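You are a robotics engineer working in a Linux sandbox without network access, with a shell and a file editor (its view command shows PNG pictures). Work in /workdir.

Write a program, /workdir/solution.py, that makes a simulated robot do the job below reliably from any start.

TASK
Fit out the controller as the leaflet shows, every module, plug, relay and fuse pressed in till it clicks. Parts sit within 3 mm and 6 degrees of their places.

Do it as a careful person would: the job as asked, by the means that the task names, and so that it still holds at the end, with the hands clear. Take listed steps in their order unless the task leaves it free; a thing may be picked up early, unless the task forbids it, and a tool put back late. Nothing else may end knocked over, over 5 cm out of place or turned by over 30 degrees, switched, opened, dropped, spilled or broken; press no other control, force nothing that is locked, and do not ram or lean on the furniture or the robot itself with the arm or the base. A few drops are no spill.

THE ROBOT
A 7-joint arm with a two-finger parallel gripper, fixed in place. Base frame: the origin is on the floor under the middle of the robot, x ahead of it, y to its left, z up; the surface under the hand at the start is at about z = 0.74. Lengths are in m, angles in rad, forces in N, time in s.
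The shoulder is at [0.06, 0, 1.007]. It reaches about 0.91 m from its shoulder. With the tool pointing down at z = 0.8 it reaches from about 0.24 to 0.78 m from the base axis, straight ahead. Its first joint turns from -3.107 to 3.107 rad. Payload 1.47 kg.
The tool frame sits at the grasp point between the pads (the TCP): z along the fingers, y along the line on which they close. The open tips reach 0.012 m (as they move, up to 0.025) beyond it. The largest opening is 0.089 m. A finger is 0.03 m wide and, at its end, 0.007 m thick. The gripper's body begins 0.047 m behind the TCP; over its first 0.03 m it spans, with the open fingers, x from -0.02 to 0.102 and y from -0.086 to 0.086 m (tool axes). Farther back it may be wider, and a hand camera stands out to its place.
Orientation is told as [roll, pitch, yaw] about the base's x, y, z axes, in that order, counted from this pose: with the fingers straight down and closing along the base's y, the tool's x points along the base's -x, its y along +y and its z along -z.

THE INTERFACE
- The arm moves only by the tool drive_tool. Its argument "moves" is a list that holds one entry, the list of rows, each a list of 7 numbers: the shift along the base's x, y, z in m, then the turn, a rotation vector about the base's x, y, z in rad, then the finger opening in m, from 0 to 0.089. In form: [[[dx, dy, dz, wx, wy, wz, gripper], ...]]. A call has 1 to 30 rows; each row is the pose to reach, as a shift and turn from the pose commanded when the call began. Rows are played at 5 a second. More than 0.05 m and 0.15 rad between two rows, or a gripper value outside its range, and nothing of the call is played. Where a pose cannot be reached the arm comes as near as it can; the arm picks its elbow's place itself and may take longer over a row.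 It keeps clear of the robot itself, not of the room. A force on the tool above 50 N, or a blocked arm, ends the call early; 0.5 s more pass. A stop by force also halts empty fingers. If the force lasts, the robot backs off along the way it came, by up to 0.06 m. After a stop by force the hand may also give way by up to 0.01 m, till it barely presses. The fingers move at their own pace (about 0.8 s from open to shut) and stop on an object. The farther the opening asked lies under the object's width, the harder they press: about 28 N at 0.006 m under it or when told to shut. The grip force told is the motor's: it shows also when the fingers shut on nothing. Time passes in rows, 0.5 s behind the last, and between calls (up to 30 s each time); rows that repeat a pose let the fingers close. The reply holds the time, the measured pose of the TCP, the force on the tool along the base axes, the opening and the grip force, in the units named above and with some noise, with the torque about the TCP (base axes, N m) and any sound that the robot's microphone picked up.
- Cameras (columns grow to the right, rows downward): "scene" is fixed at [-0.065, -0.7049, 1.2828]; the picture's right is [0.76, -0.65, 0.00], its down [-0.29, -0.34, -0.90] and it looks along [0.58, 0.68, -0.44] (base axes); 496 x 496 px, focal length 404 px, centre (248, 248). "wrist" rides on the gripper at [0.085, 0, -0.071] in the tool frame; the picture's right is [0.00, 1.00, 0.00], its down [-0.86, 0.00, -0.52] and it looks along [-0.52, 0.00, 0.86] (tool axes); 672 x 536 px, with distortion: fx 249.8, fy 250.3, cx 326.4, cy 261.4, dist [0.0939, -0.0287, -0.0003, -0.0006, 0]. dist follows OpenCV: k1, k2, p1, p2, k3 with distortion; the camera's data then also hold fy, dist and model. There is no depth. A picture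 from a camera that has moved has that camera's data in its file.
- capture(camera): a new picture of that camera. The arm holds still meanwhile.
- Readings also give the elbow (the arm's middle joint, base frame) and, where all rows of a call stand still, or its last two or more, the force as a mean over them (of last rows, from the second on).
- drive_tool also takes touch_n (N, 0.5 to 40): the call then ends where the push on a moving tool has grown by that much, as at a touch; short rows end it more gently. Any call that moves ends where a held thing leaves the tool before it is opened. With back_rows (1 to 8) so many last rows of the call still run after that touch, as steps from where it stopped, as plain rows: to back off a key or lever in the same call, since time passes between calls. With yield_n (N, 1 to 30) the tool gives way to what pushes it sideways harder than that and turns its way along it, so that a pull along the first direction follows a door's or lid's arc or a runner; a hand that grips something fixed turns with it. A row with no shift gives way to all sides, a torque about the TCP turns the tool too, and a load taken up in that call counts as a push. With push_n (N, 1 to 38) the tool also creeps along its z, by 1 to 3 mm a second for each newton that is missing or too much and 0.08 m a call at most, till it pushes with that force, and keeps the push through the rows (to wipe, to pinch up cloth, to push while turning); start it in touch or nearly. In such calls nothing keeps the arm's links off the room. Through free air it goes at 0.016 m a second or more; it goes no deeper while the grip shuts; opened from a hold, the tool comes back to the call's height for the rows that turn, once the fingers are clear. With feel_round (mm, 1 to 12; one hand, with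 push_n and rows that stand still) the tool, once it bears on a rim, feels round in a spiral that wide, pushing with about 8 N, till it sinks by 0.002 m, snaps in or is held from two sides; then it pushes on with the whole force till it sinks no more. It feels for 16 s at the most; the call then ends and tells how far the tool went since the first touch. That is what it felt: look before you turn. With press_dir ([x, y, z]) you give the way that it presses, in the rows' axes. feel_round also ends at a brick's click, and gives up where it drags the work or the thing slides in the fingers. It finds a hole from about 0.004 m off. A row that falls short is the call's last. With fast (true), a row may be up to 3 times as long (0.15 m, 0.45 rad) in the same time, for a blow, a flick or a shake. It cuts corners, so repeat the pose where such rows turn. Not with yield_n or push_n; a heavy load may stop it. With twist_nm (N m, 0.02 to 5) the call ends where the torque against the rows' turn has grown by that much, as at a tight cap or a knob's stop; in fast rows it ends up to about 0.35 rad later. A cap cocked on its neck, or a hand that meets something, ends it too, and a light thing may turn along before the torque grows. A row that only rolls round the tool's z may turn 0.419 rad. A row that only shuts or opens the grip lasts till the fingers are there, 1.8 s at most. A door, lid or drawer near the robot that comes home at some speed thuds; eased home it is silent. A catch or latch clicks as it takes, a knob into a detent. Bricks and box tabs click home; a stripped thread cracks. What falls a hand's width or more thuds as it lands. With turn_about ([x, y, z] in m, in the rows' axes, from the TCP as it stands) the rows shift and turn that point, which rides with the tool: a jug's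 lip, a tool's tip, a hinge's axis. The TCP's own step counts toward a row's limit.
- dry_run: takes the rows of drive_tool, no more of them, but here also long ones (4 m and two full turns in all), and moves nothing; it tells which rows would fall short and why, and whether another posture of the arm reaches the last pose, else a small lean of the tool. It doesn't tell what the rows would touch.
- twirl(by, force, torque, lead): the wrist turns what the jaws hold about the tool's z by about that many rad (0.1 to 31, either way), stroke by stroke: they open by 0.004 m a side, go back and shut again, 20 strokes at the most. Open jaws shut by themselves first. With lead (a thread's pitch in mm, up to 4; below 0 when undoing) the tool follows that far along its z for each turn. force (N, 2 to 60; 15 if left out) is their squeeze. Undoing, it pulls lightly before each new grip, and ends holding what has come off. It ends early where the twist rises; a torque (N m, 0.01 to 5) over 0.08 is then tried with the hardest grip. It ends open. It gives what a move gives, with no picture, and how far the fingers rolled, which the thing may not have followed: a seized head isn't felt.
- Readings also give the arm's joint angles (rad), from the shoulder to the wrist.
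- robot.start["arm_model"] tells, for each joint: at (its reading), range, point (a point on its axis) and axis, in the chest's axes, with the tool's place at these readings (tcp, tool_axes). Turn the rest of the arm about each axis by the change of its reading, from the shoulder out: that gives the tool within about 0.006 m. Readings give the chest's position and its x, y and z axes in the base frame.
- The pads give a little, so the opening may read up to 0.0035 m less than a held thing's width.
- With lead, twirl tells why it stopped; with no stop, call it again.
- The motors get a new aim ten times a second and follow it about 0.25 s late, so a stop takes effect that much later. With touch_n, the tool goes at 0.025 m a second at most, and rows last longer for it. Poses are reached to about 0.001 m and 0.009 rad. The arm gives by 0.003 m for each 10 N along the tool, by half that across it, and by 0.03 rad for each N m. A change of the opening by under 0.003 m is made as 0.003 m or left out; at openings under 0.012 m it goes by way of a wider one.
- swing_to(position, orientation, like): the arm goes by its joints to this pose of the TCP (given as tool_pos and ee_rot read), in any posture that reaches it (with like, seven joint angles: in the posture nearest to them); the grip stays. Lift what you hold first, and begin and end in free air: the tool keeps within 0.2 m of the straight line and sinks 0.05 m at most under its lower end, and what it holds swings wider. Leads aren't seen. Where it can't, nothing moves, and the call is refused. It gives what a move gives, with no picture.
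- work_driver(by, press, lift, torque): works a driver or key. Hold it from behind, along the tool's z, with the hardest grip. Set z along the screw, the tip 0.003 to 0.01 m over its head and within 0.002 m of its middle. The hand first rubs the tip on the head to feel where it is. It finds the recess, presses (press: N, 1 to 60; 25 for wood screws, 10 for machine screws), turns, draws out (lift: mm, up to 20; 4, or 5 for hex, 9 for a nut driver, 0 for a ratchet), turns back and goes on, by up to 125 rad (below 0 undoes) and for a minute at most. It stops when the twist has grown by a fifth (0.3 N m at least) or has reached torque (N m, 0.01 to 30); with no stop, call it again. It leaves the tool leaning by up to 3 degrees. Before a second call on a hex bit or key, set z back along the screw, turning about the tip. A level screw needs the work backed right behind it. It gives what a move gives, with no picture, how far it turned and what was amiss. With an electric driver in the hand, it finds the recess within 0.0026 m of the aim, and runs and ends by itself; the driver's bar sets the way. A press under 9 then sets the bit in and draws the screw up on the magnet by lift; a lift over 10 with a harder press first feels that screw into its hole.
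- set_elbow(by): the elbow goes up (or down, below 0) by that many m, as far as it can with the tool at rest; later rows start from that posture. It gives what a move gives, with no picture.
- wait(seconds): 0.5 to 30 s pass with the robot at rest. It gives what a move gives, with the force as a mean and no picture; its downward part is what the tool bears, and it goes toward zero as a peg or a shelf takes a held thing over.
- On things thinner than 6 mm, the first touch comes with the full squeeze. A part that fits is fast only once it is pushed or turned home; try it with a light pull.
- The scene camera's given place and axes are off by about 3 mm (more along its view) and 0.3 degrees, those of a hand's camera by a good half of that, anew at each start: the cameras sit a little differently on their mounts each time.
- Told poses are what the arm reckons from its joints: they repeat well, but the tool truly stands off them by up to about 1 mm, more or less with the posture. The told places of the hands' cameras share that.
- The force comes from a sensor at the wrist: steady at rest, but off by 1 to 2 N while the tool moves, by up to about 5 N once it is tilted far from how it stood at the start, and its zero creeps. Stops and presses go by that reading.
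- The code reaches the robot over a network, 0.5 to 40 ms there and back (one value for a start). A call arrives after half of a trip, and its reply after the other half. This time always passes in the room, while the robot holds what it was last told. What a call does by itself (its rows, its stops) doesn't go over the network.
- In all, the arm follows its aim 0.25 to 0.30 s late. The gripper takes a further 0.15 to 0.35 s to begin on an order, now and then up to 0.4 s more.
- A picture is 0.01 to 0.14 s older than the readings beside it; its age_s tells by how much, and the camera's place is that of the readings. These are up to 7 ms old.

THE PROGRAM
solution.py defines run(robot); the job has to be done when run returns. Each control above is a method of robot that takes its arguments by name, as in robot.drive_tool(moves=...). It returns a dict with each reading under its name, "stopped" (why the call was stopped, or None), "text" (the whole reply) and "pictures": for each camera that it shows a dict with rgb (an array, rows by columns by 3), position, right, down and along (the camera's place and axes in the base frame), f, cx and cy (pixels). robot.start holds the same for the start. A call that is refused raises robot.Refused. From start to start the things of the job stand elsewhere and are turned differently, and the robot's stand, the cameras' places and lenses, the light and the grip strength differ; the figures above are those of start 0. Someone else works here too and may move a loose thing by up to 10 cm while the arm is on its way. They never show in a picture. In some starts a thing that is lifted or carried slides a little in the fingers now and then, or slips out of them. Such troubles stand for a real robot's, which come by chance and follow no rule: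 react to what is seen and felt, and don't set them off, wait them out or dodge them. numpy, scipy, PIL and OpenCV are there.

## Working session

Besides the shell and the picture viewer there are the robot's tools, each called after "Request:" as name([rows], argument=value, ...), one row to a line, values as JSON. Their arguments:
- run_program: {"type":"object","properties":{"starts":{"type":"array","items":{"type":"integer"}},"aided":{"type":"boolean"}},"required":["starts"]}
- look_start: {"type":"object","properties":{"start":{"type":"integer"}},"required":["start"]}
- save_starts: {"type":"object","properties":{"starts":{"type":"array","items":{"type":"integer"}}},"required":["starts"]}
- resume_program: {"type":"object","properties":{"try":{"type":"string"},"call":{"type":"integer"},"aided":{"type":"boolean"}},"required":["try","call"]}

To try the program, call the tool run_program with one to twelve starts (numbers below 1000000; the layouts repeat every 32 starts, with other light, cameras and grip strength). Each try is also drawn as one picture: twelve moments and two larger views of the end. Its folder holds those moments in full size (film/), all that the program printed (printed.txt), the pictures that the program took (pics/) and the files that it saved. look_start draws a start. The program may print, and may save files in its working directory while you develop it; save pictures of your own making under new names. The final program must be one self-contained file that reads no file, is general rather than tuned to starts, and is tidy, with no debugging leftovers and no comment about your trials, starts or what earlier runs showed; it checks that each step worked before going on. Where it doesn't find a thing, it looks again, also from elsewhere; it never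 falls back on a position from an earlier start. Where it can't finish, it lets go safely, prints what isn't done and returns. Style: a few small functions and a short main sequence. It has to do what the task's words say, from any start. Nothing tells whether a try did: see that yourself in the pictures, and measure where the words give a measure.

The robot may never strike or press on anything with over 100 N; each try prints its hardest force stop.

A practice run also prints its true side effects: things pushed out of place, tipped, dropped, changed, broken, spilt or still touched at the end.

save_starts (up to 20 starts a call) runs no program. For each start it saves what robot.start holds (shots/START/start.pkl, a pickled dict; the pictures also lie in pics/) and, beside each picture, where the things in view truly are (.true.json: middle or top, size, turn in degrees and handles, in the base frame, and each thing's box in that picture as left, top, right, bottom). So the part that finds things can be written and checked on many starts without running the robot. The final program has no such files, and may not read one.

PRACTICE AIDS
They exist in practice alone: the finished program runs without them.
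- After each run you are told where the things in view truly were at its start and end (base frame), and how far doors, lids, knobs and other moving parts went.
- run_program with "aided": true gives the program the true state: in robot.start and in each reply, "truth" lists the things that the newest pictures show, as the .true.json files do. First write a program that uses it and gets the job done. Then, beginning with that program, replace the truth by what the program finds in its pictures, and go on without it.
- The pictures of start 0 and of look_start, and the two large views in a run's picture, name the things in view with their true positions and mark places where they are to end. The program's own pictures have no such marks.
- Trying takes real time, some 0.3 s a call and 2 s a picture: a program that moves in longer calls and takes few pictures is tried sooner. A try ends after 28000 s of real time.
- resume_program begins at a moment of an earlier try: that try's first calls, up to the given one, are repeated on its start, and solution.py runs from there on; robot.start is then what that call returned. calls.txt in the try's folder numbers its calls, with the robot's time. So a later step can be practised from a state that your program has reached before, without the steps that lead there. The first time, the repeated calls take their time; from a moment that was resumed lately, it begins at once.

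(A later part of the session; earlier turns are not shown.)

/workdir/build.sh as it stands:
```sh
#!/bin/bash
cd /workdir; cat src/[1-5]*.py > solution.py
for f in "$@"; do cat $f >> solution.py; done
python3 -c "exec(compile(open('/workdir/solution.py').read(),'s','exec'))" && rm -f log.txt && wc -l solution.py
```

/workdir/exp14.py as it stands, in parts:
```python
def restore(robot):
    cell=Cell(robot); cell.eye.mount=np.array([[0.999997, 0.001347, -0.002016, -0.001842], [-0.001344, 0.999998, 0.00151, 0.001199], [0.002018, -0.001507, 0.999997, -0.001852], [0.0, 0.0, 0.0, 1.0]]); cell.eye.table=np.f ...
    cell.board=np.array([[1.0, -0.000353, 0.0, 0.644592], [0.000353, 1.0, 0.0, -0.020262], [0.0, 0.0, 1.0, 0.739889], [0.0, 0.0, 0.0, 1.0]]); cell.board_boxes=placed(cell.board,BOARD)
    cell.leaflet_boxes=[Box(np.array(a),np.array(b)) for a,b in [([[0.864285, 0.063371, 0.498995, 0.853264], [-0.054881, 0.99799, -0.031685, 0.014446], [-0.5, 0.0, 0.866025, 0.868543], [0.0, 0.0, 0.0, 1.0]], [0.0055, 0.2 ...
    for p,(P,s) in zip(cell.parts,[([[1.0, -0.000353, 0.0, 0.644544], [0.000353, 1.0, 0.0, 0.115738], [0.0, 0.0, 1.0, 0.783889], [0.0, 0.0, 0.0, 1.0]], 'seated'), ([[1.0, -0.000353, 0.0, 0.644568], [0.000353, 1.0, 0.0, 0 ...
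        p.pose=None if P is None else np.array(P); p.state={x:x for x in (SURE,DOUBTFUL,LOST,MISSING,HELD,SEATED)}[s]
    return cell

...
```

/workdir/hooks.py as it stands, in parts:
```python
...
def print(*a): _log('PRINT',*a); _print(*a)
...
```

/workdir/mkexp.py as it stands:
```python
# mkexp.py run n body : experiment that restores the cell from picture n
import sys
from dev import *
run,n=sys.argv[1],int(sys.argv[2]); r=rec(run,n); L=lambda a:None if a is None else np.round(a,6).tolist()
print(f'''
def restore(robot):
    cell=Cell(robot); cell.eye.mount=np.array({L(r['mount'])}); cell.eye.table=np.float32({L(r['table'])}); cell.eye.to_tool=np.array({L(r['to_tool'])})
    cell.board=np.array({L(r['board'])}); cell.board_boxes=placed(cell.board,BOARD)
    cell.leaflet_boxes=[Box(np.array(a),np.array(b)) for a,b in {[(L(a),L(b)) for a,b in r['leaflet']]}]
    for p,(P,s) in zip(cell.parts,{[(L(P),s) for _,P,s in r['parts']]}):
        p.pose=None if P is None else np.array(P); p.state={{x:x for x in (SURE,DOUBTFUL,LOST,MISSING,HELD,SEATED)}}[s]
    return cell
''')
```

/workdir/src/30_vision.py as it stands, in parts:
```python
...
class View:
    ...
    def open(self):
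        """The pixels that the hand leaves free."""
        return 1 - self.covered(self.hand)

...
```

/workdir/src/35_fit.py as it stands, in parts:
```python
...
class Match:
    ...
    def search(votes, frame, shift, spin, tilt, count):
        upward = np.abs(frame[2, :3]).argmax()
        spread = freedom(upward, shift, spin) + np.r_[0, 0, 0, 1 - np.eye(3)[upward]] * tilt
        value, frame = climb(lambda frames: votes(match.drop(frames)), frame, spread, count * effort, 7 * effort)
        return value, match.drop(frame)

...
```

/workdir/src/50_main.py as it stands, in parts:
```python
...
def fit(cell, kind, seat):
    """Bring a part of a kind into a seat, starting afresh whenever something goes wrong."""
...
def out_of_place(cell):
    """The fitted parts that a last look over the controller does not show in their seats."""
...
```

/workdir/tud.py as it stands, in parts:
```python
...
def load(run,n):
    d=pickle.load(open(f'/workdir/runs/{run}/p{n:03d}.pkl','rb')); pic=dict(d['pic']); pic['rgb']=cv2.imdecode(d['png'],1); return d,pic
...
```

```bash
cd /workdir && cut -c1-230 runs/034_start193/log.txt | head -90; ls runs/034_start193 | head -20
```

```text
[665|709|p0]    reply ['taken']
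[665|710|p0] MOVE green plug seat from [393.9  24.1 753.2] yaw-9 up[0.0, 0.0, 1.0] axis 1  lean 0 twist 0.2 tip [-0.  0. -2.]
[668|715|p1]   refine green plug [0.82, 0.61] moved [ 0.3  0.  -0.5]  ERR[ 1.2 -0.9 -0.3] dyaw-1 tilt180 
[668|715|p1]   refine relay [0.62, 0.6] moved [ 0.2  0.3 -0.2]  ERR[  76.1 -146.1   -0.1] dyaw-1 tilt0 
[674|723|p2]   held (array([-0.6, -0.6, -0. ]), [0.73, 0.43], ' ERR[ 0.6 -0.5 -0.3] dyaw0 tilt180')
[674|723|p2]   gripped 0.0161 27.8
[681|734|p3]   slide 1.0 [-0.1 -0.  -0.1] [-0.  -0.3  0. ]  ERR[ 0.6 -0.7 -0.6] dyaw-0 tilt180
[684|739|p3]    drive fell short [ 0.3 -0.   4.9] [ 0.   0.2 -0.1] [1.3 0.9 1.1] stopped in row 6: th
[687|745|p3]   press {'feel_round': 5} snaps 0 went [-0.8  0.1 -4.9] [1.1 1.2 1.9]
[690|751|p4]   slide 1.0 [-0.5  0.  -0.5] [-0.  -0.2  0. ]  ERR[ 0.1 -0.9 -1.1] dyaw-0 tilt180
[693|756|p4]    drive fell short [-0.3  0.1  4.7] [-0.2  0.2  0. ] [1.  0.7 1.2] stopped in row 6: th
[696|761|p4]   press {'feel_round': 5} snaps 0 went [-1.   0.1 -5.3] [0.8 1.1 2.4]
[699|767|p5]   slide 1.0 [-0.5  0.1 -0.4] [-0.  -0.3  0. ]  ERR[ 0.  -1.2 -0.6] dyaw-0 tilt180
[703|772|p5]    drive fell short [-0.4 -0.2  4.4] [ 0.  -0.1  0. ] [0.8 0.8 1.2] stopped in row 6: th
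[709|783|p5]   press {'feel_round': 5} snaps 0 went [-0.7  1.2 -4.9] [1.1 1.2 2.2]
[712|789|p6]   slide 1.0 [-0.6  0.  -0.5] [-0.  -0.5  0. ]  ERR[-0.4 -1.4 -1.1] dyaw-0 tilt180
[716|794|p6]    drive fell short [0.  0.2 5. ] [0.1 0.2 0.2] [0.6 1.2 0.9] stopped in row 6: th
[718|799|p6]   press {'feel_round': 5} snaps 0 went [-0.8  0.4 -5.6] [0.8 0.8 2.2]
[721|805|p7]   slide 1.0 [-0.3  0.  -0.2] [-0.  -0.1  0. ]  ERR[-0.1 -0.9 -1.1] dyaw0 tilt180
[725|811|p7]    drive fell short [-0.6  0.2  4.2] [0.1 0.4 0.2] [1.1 1.1 1.2] stopped in row 6: th
[744|845|p7]   press {'feel_round': 5} snaps 0 went [-2.8  3.1 -3.5] [ 5.1 -1.7  1.8]
[746|850|p8] UNSEATED bus module  ERR[ 2.1 -2.3 -2.6] dyaw0 tilt4
[746|851|p8]   slide 1.0 [-0.3  0.  -0.1] [-0.  -0.3  0. ]  ERR[ 0.3 -0.4 -0.1] dyaw-0 tilt180
[750|855|p8]    drive fell short [0.1 0.3 9.7] [-0.   0.3  0. ] [1.4 0.9 2.1] stopped in row 3: th
[756|867|p8]   press {'feel_round': 5} snaps 0 went [-1.2  2.2 -9.9] [0.6 0.1 2.4]
[760|873|p8]    reply ['stopped: the held thing left the tool; the commanded pose is now the measured one']
[760|873|p8]    swing False [-0.11, 0.11, 0.05, -0.18, 0.01, 0.07, -0.09] (np.float64(0.05591873120865408), np.float64(0.026297690748804635))
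[760|873|p8] PRINT green plug: it slipped out of the fingers
[761|874|p8]    reply ['heard: thud']
[762|876|p8]  EXAMINE green plug lost
[777|897|p11]  find green plug [9, 10, 11] region [0.461, 0.006, 0.225] 0 None 
[777|898|p11]   refine relay [0.46, 0.76] moved [-0.2 -0.3  0.3]  ERR[  75.9 -146.3    0.2] dyaw-3 tilt0 
[777|898|p11]   refine relay [0.45, 0.7] moved [-0.   0.3  0.3]  ERR[ 0.4 -0.5  0.1] dyaw2 tilt0 
[777|898|p11]   refine relay [0.51, 0.73] moved [ 0.1  0.3 -0. ]  ERR[ 0.8 -0.5 -0. ] dyaw-0 tilt0 
[777|899|p11]   refine relay [0.51, 0.86] moved [-0.   0.1  0.1]  ERR[ 0.3 -0.2  0.3] dyaw-0 tilt0 
[777|899|p11]  SURVEY
[807|943|p21] leaflet 1.64 [776.1  19.4 739.9] yaw-4 up[0.0, 0.0, 1.0]
[807|943|p21]   refine relay [0.46, 0.77] moved [ 0.1  0.2 -0.1]  ERR[  76.  -146.1    0.1] dyaw-2 tilt0 
[807|944|p21]   refine relay [0.62, 0.82] moved [ 0.4 -0.1 -0.5]  ERR[ 0.8 -0.6 -0.2] dyaw1 tilt0 
[807|944|p21]   refine relay [0.53, 0.77] moved [-0.2 -0.6 -0.4]  ERR[ 0.2 -1.1 -0.3] dyaw2 tilt0 
[807|945|p21]   refine relay [0.6, 0.85] moved [-0.   0.1 -0. ]  ERR[ 0.7 -0.5 -0. ] dyaw1 tilt0 
[807|945|p21]   refine relay [0.6, 0.82] moved [-0.  -0.4 -0.5]  ERR[ 0.3 -0.6 -0.2] dyaw-0 tilt0 
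[807|945|p21]   refine 1 A fuse [0.56, 0.66] moved [ 0.2 -0.2  0. ]  
[807|946|p21]   refine 2 A fuse [0.69, 0.51] moved [0.7 0.  0.1]  
[807|946|p21]   refine 4 A fuse [0.68, 0.74] moved [ 0.2 -0.6  0. ]  
[807|951|p21]   refine green plug [0.16, 0.32] moved [-0.   0.1 -0.1]  ERR[ 495.3 -268.3  768.5] dyaw-120 tilt90 
[807|951|p21]  find green plug [12, 13, 14, 15, 16, 17, 18, 19, 20, 21] region [0.589, -0.007, 0.339] 0.19 [ 671.3 -165.3  822.5] yaw87 up[-0.2, -0.98, -0.02]  ERR[ 495.3 -268.3  768.5] dyaw-120 tilt90
[807|951|p21]  EXAMINE green plug lost
[832|982|p24]   refine green plug [-0.22, 0.28] moved [0.1 0.1 1.1]  ERR[ 462.4 -238.   791.8] dyaw-51 tilt90 DENIED
[832|982|p24]  find green plug [22, 23, 24] region [0.671, -0.165, 0.258] 0 None 
[832|982|p24]  SURVEY
[860|1023|p34] leaflet 1.67 [776.4  19.4 739.9] yaw-4 up[0.0, 0.0, 1.0]
[860|1023|p34]   refine relay [0.46, 0.79] moved [ 0.   0.2 -0.1]  ERR[  76.1 -146.     0.1] dyaw-1 tilt0 
[860|1024|p34]   refine relay [0.62, 0.85] moved [-0.   0.2  0.2]  ERR[ 0.8 -0.5 -0. ] dyaw1 tilt0 
[860|1024|p34]   refine relay [0.51, 0.8] moved [ 0.1  0.1 -0.1]  ERR[ 0.3 -1.  -0.3] dyaw2 tilt0 
[860|1025|p34]   refine relay [0.59, 0.83] moved [-0.   0.2  0.2]  ERR[ 0.7 -0.3  0.1] dyaw0 tilt0 
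[860|1025|p34]   refine relay [0.59, 0.77] moved [-0.   0.3  0.5]  ERR[ 0.2 -0.3  0.3] dyaw0 tilt0 
[860|1025|p34]   refine 1 A fuse [0.51, 0.65] moved [-0.  -0.  -0.3]  
[860|1025|p34]   refine 2 A fuse [0.68, 0.53] moved [-0.2  0.2  0.1]  
[860|1026|p34]   refine 4 A fuse [0.68, 0.72] moved [0.1 0.  0.1]  
[860|1026|p34]  find green plug [25, 26, 27, 28, 29, 30, 31, 32, 33, 34] region [0.589, -0.007, 0.339] 0 None 
[860|1026|p34] PRINT green plug: it is nowhere to be seen
[866|1032|p34]  SURVEY
[892|1070|p44] leaflet 1.58 [776.2  19.6 739.9] yaw-4 up[0.0, 0.0, 1.0]
[892|1071|p44]   refine relay [0.47, 0.76] moved [-0.1 -0.2  0.2]  ERR[  76.  -146.1    0.3] dyaw-2 tilt0 
[892|1071|p44]   refine relay [0.6, 0.85] moved [-0.1 -0.2  0. ]  ERR[ 0.7 -0.7  0. ] dyaw1 tilt0 
[892|1072|p44]   refine relay [0.52, 0.79] moved [-0.1  0.1  0.3]  ERR[ 0.2 -0.8 -0. ] dyaw2 tilt0 
[892|1072|p44]   refine relay [0.58, 0.84] moved [-0.  -0.1 -0. ]  ERR[ 0.7 -0.4  0.1] dyaw-0 tilt0 
[892|1072|p44]   refine relay [0.62, 0.94] moved [-0.  -0.   0.1]  ERR[ 0.2 -0.3  0.4] dyaw-1 tilt0 
[892|1072|p44]   refine 1 A fuse [0.47, 0.64] moved [ 0.1 -0.2 -0.2]  
[892|1073|p44]   refine 2 A fuse [0.71, 0.54] moved [ 0.1 -0.1  0.1]  
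[892|1073|p44]   refine 4 A fuse [0.68, 0.73] moved [-0.2  0.  -0.1]  
[892|1073|p44]  find green plug [35, 36, 37, 38, 39, 40, 41, 42, 43, 44] region [0.589, -0.007, 0.339] 0 None 
[892|1073|p44]  SURVEY
[923|1113|p54] leaflet 1.66 [776.4  18.9 739.9] yaw-4 up[0.0, 0.0, 1.0]
[923|1114|p54]   refine relay [0.47, 0.76] moved [-0.   0.  -0.1]  ERR[  76.  -146.1    0.2] dyaw-2 tilt0 
[923|1114|p54]   refine relay [0.59, 0.85] moved [-0.1  0.1 -0.1]  ERR[ 0.6 -0.6 -0.1] dyaw1 tilt0 
[923|1115|p54]   refine relay [0.54, 0.75] moved [ 0.1  0.  -0.1]  ERR[ 0.3 -0.8 -0.2] dyaw2 tilt0 
[923|1115|p54]   refine relay [0.58, 0.86] moved [-0.1  0.  -0.2]  ERR[ 0.6 -0.4 -0. ] dyaw-1 tilt0 
[923|1115|p54]   refine relay [0.63, 0.91] moved [ 0.1  0.  -0.4]  ERR[ 0.3 -0.3  0.1] dyaw-0 tilt0 
[923|1115|p54]   refine 1 A fuse [0.5, 0.66] moved [ 0.1 -0.2 -0.4]  
[923|1116|p54]   refine 2 A fuse [0.71, 0.53] moved [-0.3  0.1 -0.3]  
[923|1116|p54]   refine 4 A fuse [0.67, 0.73] moved [ 0.2 -0.1 -0. ]  
[923|1116|p54]  find green plug [45, 46, 47, 48, 49, 50, 51, 52, 53, 54] region [0.589, -0.007, 0.339] 0 None 
[923|1116|p54] PRINT green plug: it is nowhere to be seen
[929|1122|p54]  SURVEY
[954|1156|p64] leaflet 1.64 [776.2  19.2 739.9] yaw-4 up[0.0, 0.0, 1.0]
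[954|1157|p64]   refine relay [0.45, 0.77] moved [ 0.1  0.1 -0.1]  ERR[  76.1 -146.1    0.1] dyaw-2 tilt0 
[954|1157|p64]   refine relay [0.62, 0.88] moved [ 0.2  0.1 -0.1]  ERR[ 0.8 -0.5 -0.2] dyaw1 tilt0 
[954|1158|p64]   refine relay [0.53, 0.8] moved [-0.  -0.1 -0.1]  ERR[ 0.3 -0.9 -0.3] dyaw1 tilt0 
calls.txt
film
film.png
log.txt
p001.pkl
p002.pkl
p003.pkl
p004.pkl
p005.pkl
p006.pkl
p007.pkl
p008.pkl
p009.pkl
p010.pkl
p011.pkl
p012.pkl
p013.pkl
p014.pkl
p015.pkl
p016.pkl
```

View /workdir/runs/034_start193/film.png

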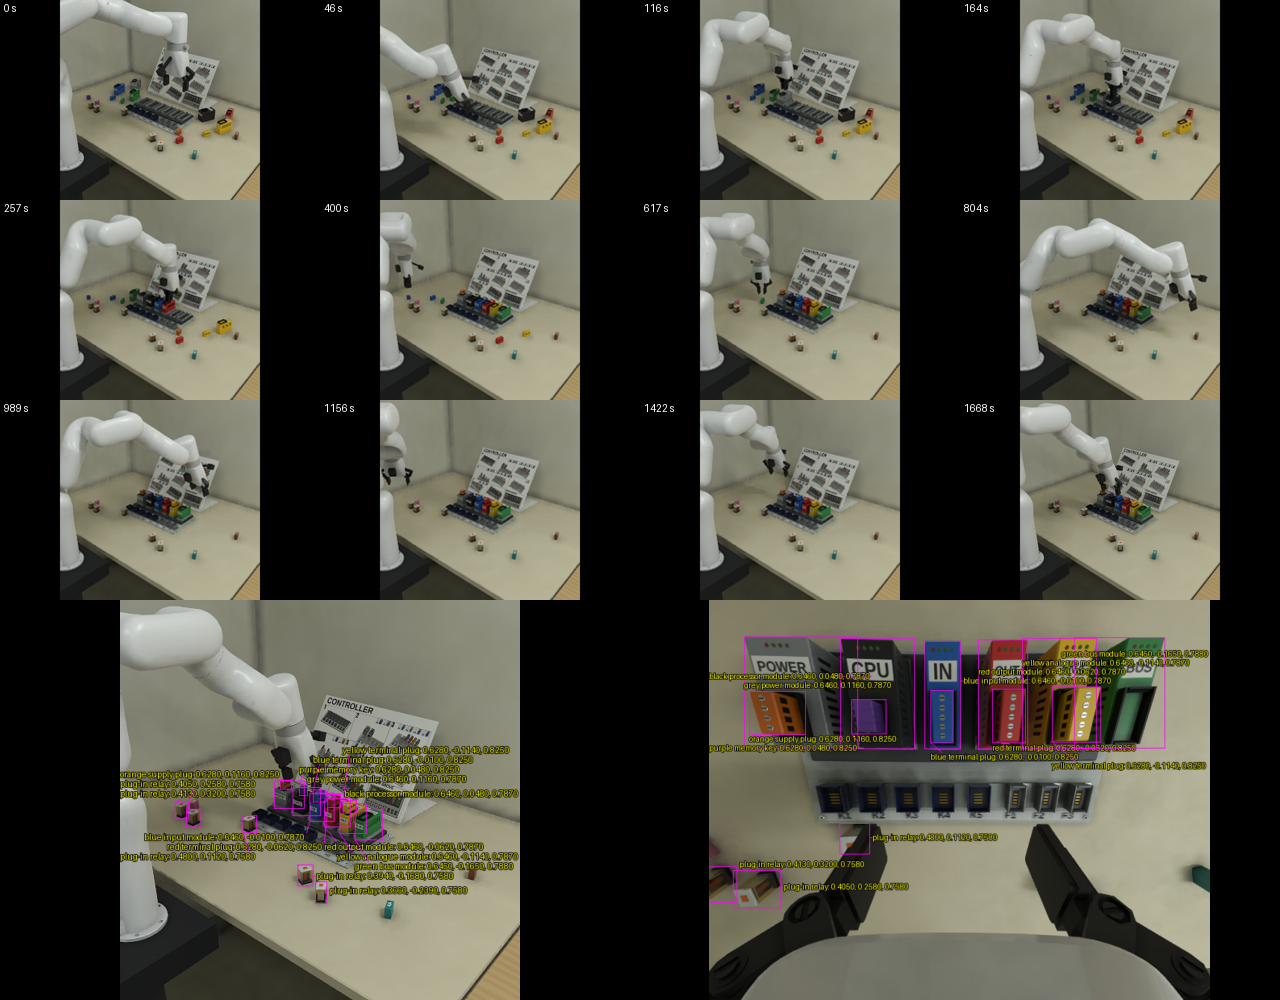

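```bash
cd /workdir && rm -rf runs/034*/pics && cat > tslip.py <<'E'
import glob,re,pickle,numpy as np
np.set_printoptions(precision=0,suppress=True,linewidth=200)
rows=[]
for f in sorted(glob.glob('runs/0[123]*/log.txt')):
    L=open(f).read().split('\n'); 
    for i,l in enumerate(L):
        m=re.search(r'\|p(\d+)\] PRINT (.*?): it slipped',l)
        if not m: continue
        n,name=int(m[1]),m[2]
        try: d=pickle.load(open(f.replace('log.txt',f'p{n+1:03d}.pkl'),'rb'))
        except Exception: continue
        P=[P for k,P,s in d['parts'] if k==name and s=='lost']
        if not P: continue
        nxt=next((x for x in L[i:] if 'MOVE '+name in x),None)
        ctx='swing' if any('swing False' in x for x in L[i-3:i]) else 'drive'
        if nxt is None: rows.append((f[5:17],name,ctx,P[0][:3,3]*1000,None,999)); continue
        q=np.array(re.search(r'from \[(.*?)\]',nxt)[1].split(),float)
        rows.append((f[5:17],name,ctx,P[0][:3,3]*1000,q,np.linalg.norm(q[:2]-P[0][:2,3]*1000)))
print(len(rows))
for r in sorted(rows,key=lambda r:-r[-1])[:25]: print(*r[:-1],round(r[-1]))
print(np.percentile([r[-1] for r in rows],[25,50,75,90]), sum(r[2]=='swing' for r in rows))
E
python3 tslip.py; sed -n 438,470p runs/034_start193/calls.txt
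```

```text
58
016_start9/l power module drive [641. 123. 880.] None 999
034_start193 green plug swing [445.   6. 845.] None 999
030_start142 yellow plug swing [ 623. -140.  905.] [ 750. -385.  753.] 276
024_start71/ yellow plug swing [ 627. -123.  914.] [ 507. -345.  748.] 253
014_start1/l 2 A fuse swing [549.  80. 857.] [612. 255. 754.] 186
032_start165 red plug swing [ 638. -101.  906.] [ 628. -269.  748.] 169
019_start45/ output module swing [537. 213. 865.] [477. 341. 754.] 141
025_start97/ output module swing [656. -79. 911.] [773. -10. 776.] 136
030_start142 analogue module drive [ 548. -103.  894.] [ 422. -115.  768.] 127
025_start102 relay swing [534.  -5. 829.] [410.  -5. 751.] 124
032_start165 power module swing [606. 111. 909.] [725. 112. 775.] 120
033_start194 analogue module swing [ 658. -142.  856.] [ 678. -241.  754.] 101
019_start45/ output module swing [540. 210. 865.] [509. 296. 768.] 92
014_start1/l 2 A fuse swing [451. 293. 801.] [398. 367. 754.] 91
025_start102 supply plug swing [589.  77. 894.] [569. 161. 758.] 87
025_start75/ memory key swing [620.  94. 920.] [600. 178. 754.] 87
025_start75/ memory key swing [590.  63. 894.] [542. 133. 771.] 85
025_start75/ 1 A fuse swing [ 538. -198.  829.] [ 494. -271.  754.] 84
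033_start196 input module swing [594. 184. 950.] [561. 256. 754.] 79
025_start75/ 1 A fuse swing [ 528. -251.  817.] [ 498. -324.  754.] 78
014_start1/l 2 A fuse swing [562. -10. 862.] [566.  66. 755.] 76
027_start128 relay swing [495.  88. 847.] [471. 158. 751.] 73
030_start141 input module swing [668. 226. 915.] [727. 255. 768.] 66
022_start46/ yellow plug swing [ 602. -208.  868.] [ 569. -263.  753.] 64
032_start160 relay swing [ 440. -190.  813.] [ 394. -233.  758.] 63
[ 31.  53.  87. 149.] 37
438 711.0 s swing_to
439 712.0 s wait
440 712.0 s capture
441 713.8 s drive_tool
442 715.5 s drive_tool
443 718.1 s drive_tool
444 719.2 s drive_tool
445 720.0 s swing_to
446 721.0 s wait
447 721.1 s capture
448 723.0 s drive_tool
449 724.7 s drive_tool
450 742.1 s drive_tool
451 743.6 s drive_tool
452 744.7 s drive_tool
453 745.5 s swing_to
454 746.5 s wait
455 746.5 s capture
456 748.3 s drive_tool
457 749.5 s drive_tool
458 756.0 s drive_tool
459 757.1 s drive_tool
460 758.1 s drive_tool
461 759.9 s swing_to
462 760.9 s drive_tool
463 761.8 s drive_tool
464 763.2 s drive_tool
465 764.9 s drive_tool
466 767.8 s swing_to
467 768.8 s wait
468 768.8 s capture
469 771.9 s swing_to
470 772.9 s wait
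```

```bash
cd /workdir && python3 mkexp.py 033_start193 73 > exp14.py && cat >> exp14.py <<'E'
def run(robot):
    cell=restore(robot)
    part=[p for p in cell.parts if p.kind.name=='green plug'][0]; part.fallen=True
    print(fit(cell,part.kind,cell.board@part.kind.seats[0]))
    print([p.kind.name for p in out_of_place(cell)])
E
./build.sh hooks.py exp14.py; grep capture runs/033_start193/calls.txt | sed -n 73p
```

```text
1490 solution.py
480 783.7 s capture
```

Request:
resume_program(try="033_start193", call=480, aided=true)

```text
start 193: the program ran to its end; ended at 1180 s after 262 calls; force stops 0; side effects: none; picture: runs/035_start193/film.png
truly, at the start (base frame, m): grey power module middle [0.786, 0.333, 0.771], turned -66.0 degrees; orange supply plug middle [0.516, -0.227, 0.753], turned -77.0 degrees; black processor module middle [0.727, -0.252, 0.771], turned -115.0 degrees; purple memory key middle [0.473, 0.427, 0.753], turned -109.0 degrees; blue input module middle [0.659, 0.352, 0.771], turned -80.0 degrees; blue terminal plug middle [0.565, 0.309, 0.753], turned -84.0 degrees; red output module middle [0.788, -0.349, 0.771], turned -75.0 degrees; red terminal plug middle [0.463, -0.27, 0.753], turned -102.0 degrees; yellow analogue module middle [0.678, -0.379, 0.771], turned -107.0 degrees; yellow terminal plug middle [0.589, -0.335, 0.753], turned -114.0 degrees; green bus module middle [0.66, 0.215, 0.771], turned -76.0 degrees; green terminal plug middle [0.574, 0.232, 0.753], turned -59.0 degrees; plug-in relay middle [0.413, 0.32, 0.758], turned -84.0 degrees; plug-in relay middle [0.394, -0.168, 0.758], turned -114.0 degrees; plug-in relay middle [0.405, 0.258, 0.758], turned -86.0 degrees; plug-in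 relay middle [0.366, -0.239, 0.758], turned -54.0 degrees
truly, at the end (base frame, m): grey power module middle [0.646, 0.116, 0.787], turned -90.0 degrees; orange supply plug middle [0.628, 0.116, 0.825], turned -90.0 degrees; black processor module middle [0.646, 0.048, 0.787], turned -90.0 degrees; purple memory key middle [0.628, 0.048, 0.825], turned -90.0 degrees; blue input module middle [0.646, -0.01, 0.787], turned -90.0 degrees; blue terminal plug middle [0.628, -0.01, 0.825], turned -90.0 degrees; red output module middle [0.646, -0.062, 0.787], turned -90.0 degrees; red terminal plug middle [0.628, -0.062, 0.825], turned -90.0 degrees; yellow analogue module middle [0.646, -0.114, 0.787], turned -90.0 degrees; yellow terminal plug middle [0.628, -0.114, 0.825], turned -90.0 degrees; green bus module middle [0.646, -0.166, 0.787], turned -90.0 degrees; green terminal plug middle [0.628, -0.166, 0.825], turned -90.0 degrees; plug-in relay middle [0.413, 0.32, 0.758], turned -84.0 degrees; plug-in relay middle [0.394, -0.168, 0.758], turned -114.0 degrees; plug-in relay middle [0.405, 0.258, 0.758], turned -86.0 degrees; plug-in relay middle [0.366, -0.239, 0.758], turned -54.0 degrees
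green plug: it does not snap home
green plug: it slipped out of the fingers
True
[]
```

```bash
cd /workdir && rm -rf runs/035*/pics; grep -v "refine\|slide\|fell short" runs/035_start193/log.txt | cut -c1-230 | head -60
```

```text
[784|166|p0]    reply ['taken']
[784|167|p0] MOVE green plug seat from [395.3  23.  753.2] yaw-9 up[0.0, 0.0, 1.0] axis 1  lean 0 twist 0.2 tip [-0.  0. -2.]
[793|178|p2]   held (array([-0.2, -1.2, -0. ]), [0.7, 0.38], ' ERR[ 0.4 -0.9 -0.2] dyaw0 tilt180')
[793|178|p2]   gripped 0.0161 28.4
[813|215|p3]   press {'feel_round': 5} snaps 0 went [-1.7 -0.1 -4.2] [1.5 0.9 1.5]
[824|236|p4]   press {'feel_round': 5} snaps 0 went [-1.9 -0.5 -7.3] [1.6 0.9 1.8]
[837|259|p5]   press {'feel_round': 5} snaps 0 went [-1.2  0.1 -5. ] [0.9 0.7 1.8]
[846|276|p6]   press {'feel_round': 5} snaps 0 went [-0.7  0.1 -6.2] [0.8 0.9 2.2]
[855|291|p7]   press {'feel_round': 5} snaps 0 went [-0.7  0.3 -5.9] [1.2 1.  1.8]
[864|306|p8]   press {'feel_round': 5} snaps 0 went [-0.8  0.5 -5.2] [0.8 0.7 2.5]
[876|325|p9] PRINT green plug: it does not snap home
[876|326|p9]  EXAMINE green plug doubtful
[892|345|p12]  find green plug [10, 11, 12] region [0.396, 0.023, 0.048] 0.71 [396.4  23.2 753. ] yaw-10 up[0.0, 0.0, -1.0] 
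[892|347|p12] MOVE green plug to [600. 300. 748.] yaw27 up[0.0, 1.0, 0.0] from [396.5  23.4 753.1] yaw171 up[-0.0, -0.0, -1.0] axis 0  lean 30 twist -1.0 tip [0.  7.9 2.3]
[905|365|p14]   held (array([ 0.3, -0.8, -0. ]), [0.64, 0.59], ' ERR[ 0.6 -2.   0. ] dyaw-179 tilt180')
[905|365|p14]   gripped 0.036 27.4
[907|368|p14]    REFUSED it found no way there; nothing moved [0.37, 0.02, 0.0, 2.46, -0.52, 1.02, -0.67] [0.91, 1.07, -0.09, 1.12, -0.86, 1.52, 2.27]
[920|390|p15]  EXAMINE green plug doubtful
[936|407|p18]  find green plug [16, 17, 18] region [0.6, 0.3, 0.045] 0.8 [601.3 299.8 748. ] yaw-154 up[0.0, -1.0, 0.0]  ERR[ 1.3 -0.2  0. ] dyaw179 tilt90
[936|409|p18] MOVE green plug to [600. 320. 753.] yaw28 up[0.0, 0.0, 1.0] from [601.2 299.8 748.3] yaw27 up[-0.0, 1.0, 0.0] axis 0  lean 25 twist 1.4 tip [0.  0.1 4.5]
[953|424|p20]   held (array([-0.8,  1. ,  0. ]), [0.39, 0.63], ' ERR[-1.1  0.3 -0.5] dyaw-91 tilt90')
[953|424|p20]   gripped 0.036 27.5
[968|446|p21]  EXAMINE green plug doubtful
[981|462|p24]  find green plug [22, 23, 24] region [0.6, 0.32, 0.048] 0.72 [600.6 320.1 753. ] yaw28 up[0.0, 0.0, 1.0]  ERR[0.6 0.1 0. ] dyaw-0 tilt0
[981|462|p24] MOVE green plug seat from [600.7 320.1 753. ] yaw28 up[0.0, 0.0, 1.0] axis 1  lean 0 twist 0.0 tip [-0.  0. -2.]
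[994|473|p26]   held (array([ 0.9, -1.2, -0. ]), [0.41, 0.51], ' ERR[ 0.4 -1.1 -0.1] dyaw0 tilt0')
[994|473|p26]   gripped 0.0161 27.9
[996|477|p26]    reply ['stopped: the held thing left the tool; the commanded pose is now the measured one']
[996|477|p26]    swing False [0.28, 0.68, -0.04, -0.62, 0.0, 0.01, 0.02] (np.float64(0.21387160088210627), np.float64(0.23690888189783751))
[996|477|p26] PRINT green plug: it slipped out of the fingers
[998|479|p26]  EXAMINE green plug lost
[1013|496|p29]  find green plug [27, 28, 29] region [0.581, 0.207, 0.258] 0.84 [639.5 255.5 748. ] yaw-119 up[0.0, -1.0, 0.0]  ERR[ 0.5 -0.5  0. ] dyaw2 tilt90
[1013|497|p29]  EXAMINE green plug doubtful
[1030|512|p32]  find green plug [30, 31, 32] region [0.64, 0.255, 0.048] 0.81 [639.7 255.5 748. ] yaw61 up[-0.0, 1.0, 0.0]  ERR[ 0.7 -0.5  0. ] dyaw-178 tilt90
[1030|514|p32] MOVE green plug to [400. 460. 748.] yaw49 up[0.0, 1.0, 0.0] from [639.7 255.5 748.1] yaw61 up[-0.0, 1.0, 0.0] axis 2  lean 0 twist -0.7 tip [ 0. -2.  0.]
[1042|524|p34]   held (array([ 1.2, -0.1,  0. ]), [0.48, 0.5], ' ERR[1.  0.3 0.1] dyaw-136 tilt90')
[1042|524|p34]   gripped 0.0259 28.2
[1052|539|p35]  EXAMINE green plug doubtful
[1070|557|p38]  find green plug [36, 37, 38] region [0.4, 0.46, 0.048] 0.77 [400.6 459.8 748. ] yaw49 up[0.0, 1.0, -0.0]  ERR[ 0.6 -0.2  0. ] dyaw0 tilt90
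[1070|558|p38] MOVE green plug to [600. 300. 753.] yaw27 up[0.0, 0.0, 1.0] from [400.5 459.8 748.1] yaw49 up[0.0, 1.0, -0.0] axis 0  lean 60 twist -1.9 tip [ 0.   7.9 -2.3]
[1081|571|p40]   held (array([ 0.3, -0.1,  0. ]), [0.6, 0.65], ' ERR[0.8 0.1 0.2] dyaw-46 tilt90')
[1081|571|p40]   gripped 0.036 27.5
[1096|593|p41]  EXAMINE green plug doubtful
[1111|612|p44]  find green plug [42, 43, 44] region [0.6, 0.3, 0.045] 0.73 [600.8 298.8 753. ] yaw26 up[0.0, 0.0, 1.0]  ERR[ 0.8 -0.2  0. ] dyaw0 tilt0
[1111|612|p44] MOVE green plug seat from [600.7 298.8 753. ] yaw26 up[0.0, 0.0, 1.0] axis 1  lean 0 twist 0.0 tip [-0.  0. -2.]
[1124|624|p46]   held (array([ 0.3, -0.7,  0. ]), [0.42, 0.51], ' ERR[ 0.7 -0.8 -0.4] dyaw0 tilt0')
[1124|624|p46]   gripped 0.0161 27.8
[1142|656|p47]   press {'feel_round': 5} snaps 1 went [-1.7 -0.5 -6.2] [0.7 1.6 2.3]
[1154|668|p47]   press {'slant': 0.42} snaps 0 went [-0.2  0.5 -0.7] [2.9 0.6 3.2]
[1167|681|p47]   press {'slant': 0.42} snaps 0 went [-0.3  0.5 -0.1] [-0.3  0.8  3.6]
[1168|682|p47] PRINT True
[1180|697|p50] PRINT []
```

```bash
cd /workdir && ./build.sh && grep -n "truth\|pickle\|open(\|_D\b" solution.py; grep -n "#" solution.py | cut -c1-170; python3 -m pyflakes solution.py 2>&1 | head; awk 'length>130' solution.py | wc -l; md5sum solution.py; cp solution.py old/final1.py; df -h /workdir | tail -1; free -g | head -2
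```

```text
1404 solution.py
469:    def open(self):
26:# ---------------------------------------------------------------- geometry
27:# A pose is a 4 x 4 matrix. Most of these functions also take stacks of poses.
154:# ---------------------------------------------------------------- the kit and the leaflet's steps
155:# A part's frame is at its middle, x towards the board's rear and z up. The board's frame is on the
156:# table under the middle of the module row. Measures are given in mm; a seat is where a foot goes.
233:# ---------------------------------------------------------------- the hand and the arm
389:# ---------------------------------------------------------------- pictures
550:# ---------------------------------------------------------------- fitting poses to pictures
877:# ---------------------------------------------------------------- planning
1048:# ---------------------------------------------------------------- what is known of the table
1116:            return self.check(arrived or bool(hold))  # A part that has slid in the fingers may touch early.
1232:# ---------------------------------------------------------------- the job
1348:    if part.fallen and part.kind in PLUGS + FUSES:  # These look much the same upside down.
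python3.13: No module named pyflakes
1
8a915a9f6c717cfda3012288f4b48bba  solution.py
/dev/vda        252G  6.6G   75G   9% /
               total        used        free      shared  buff/cache   available
Mem:               3           0           3           0           0           3
```

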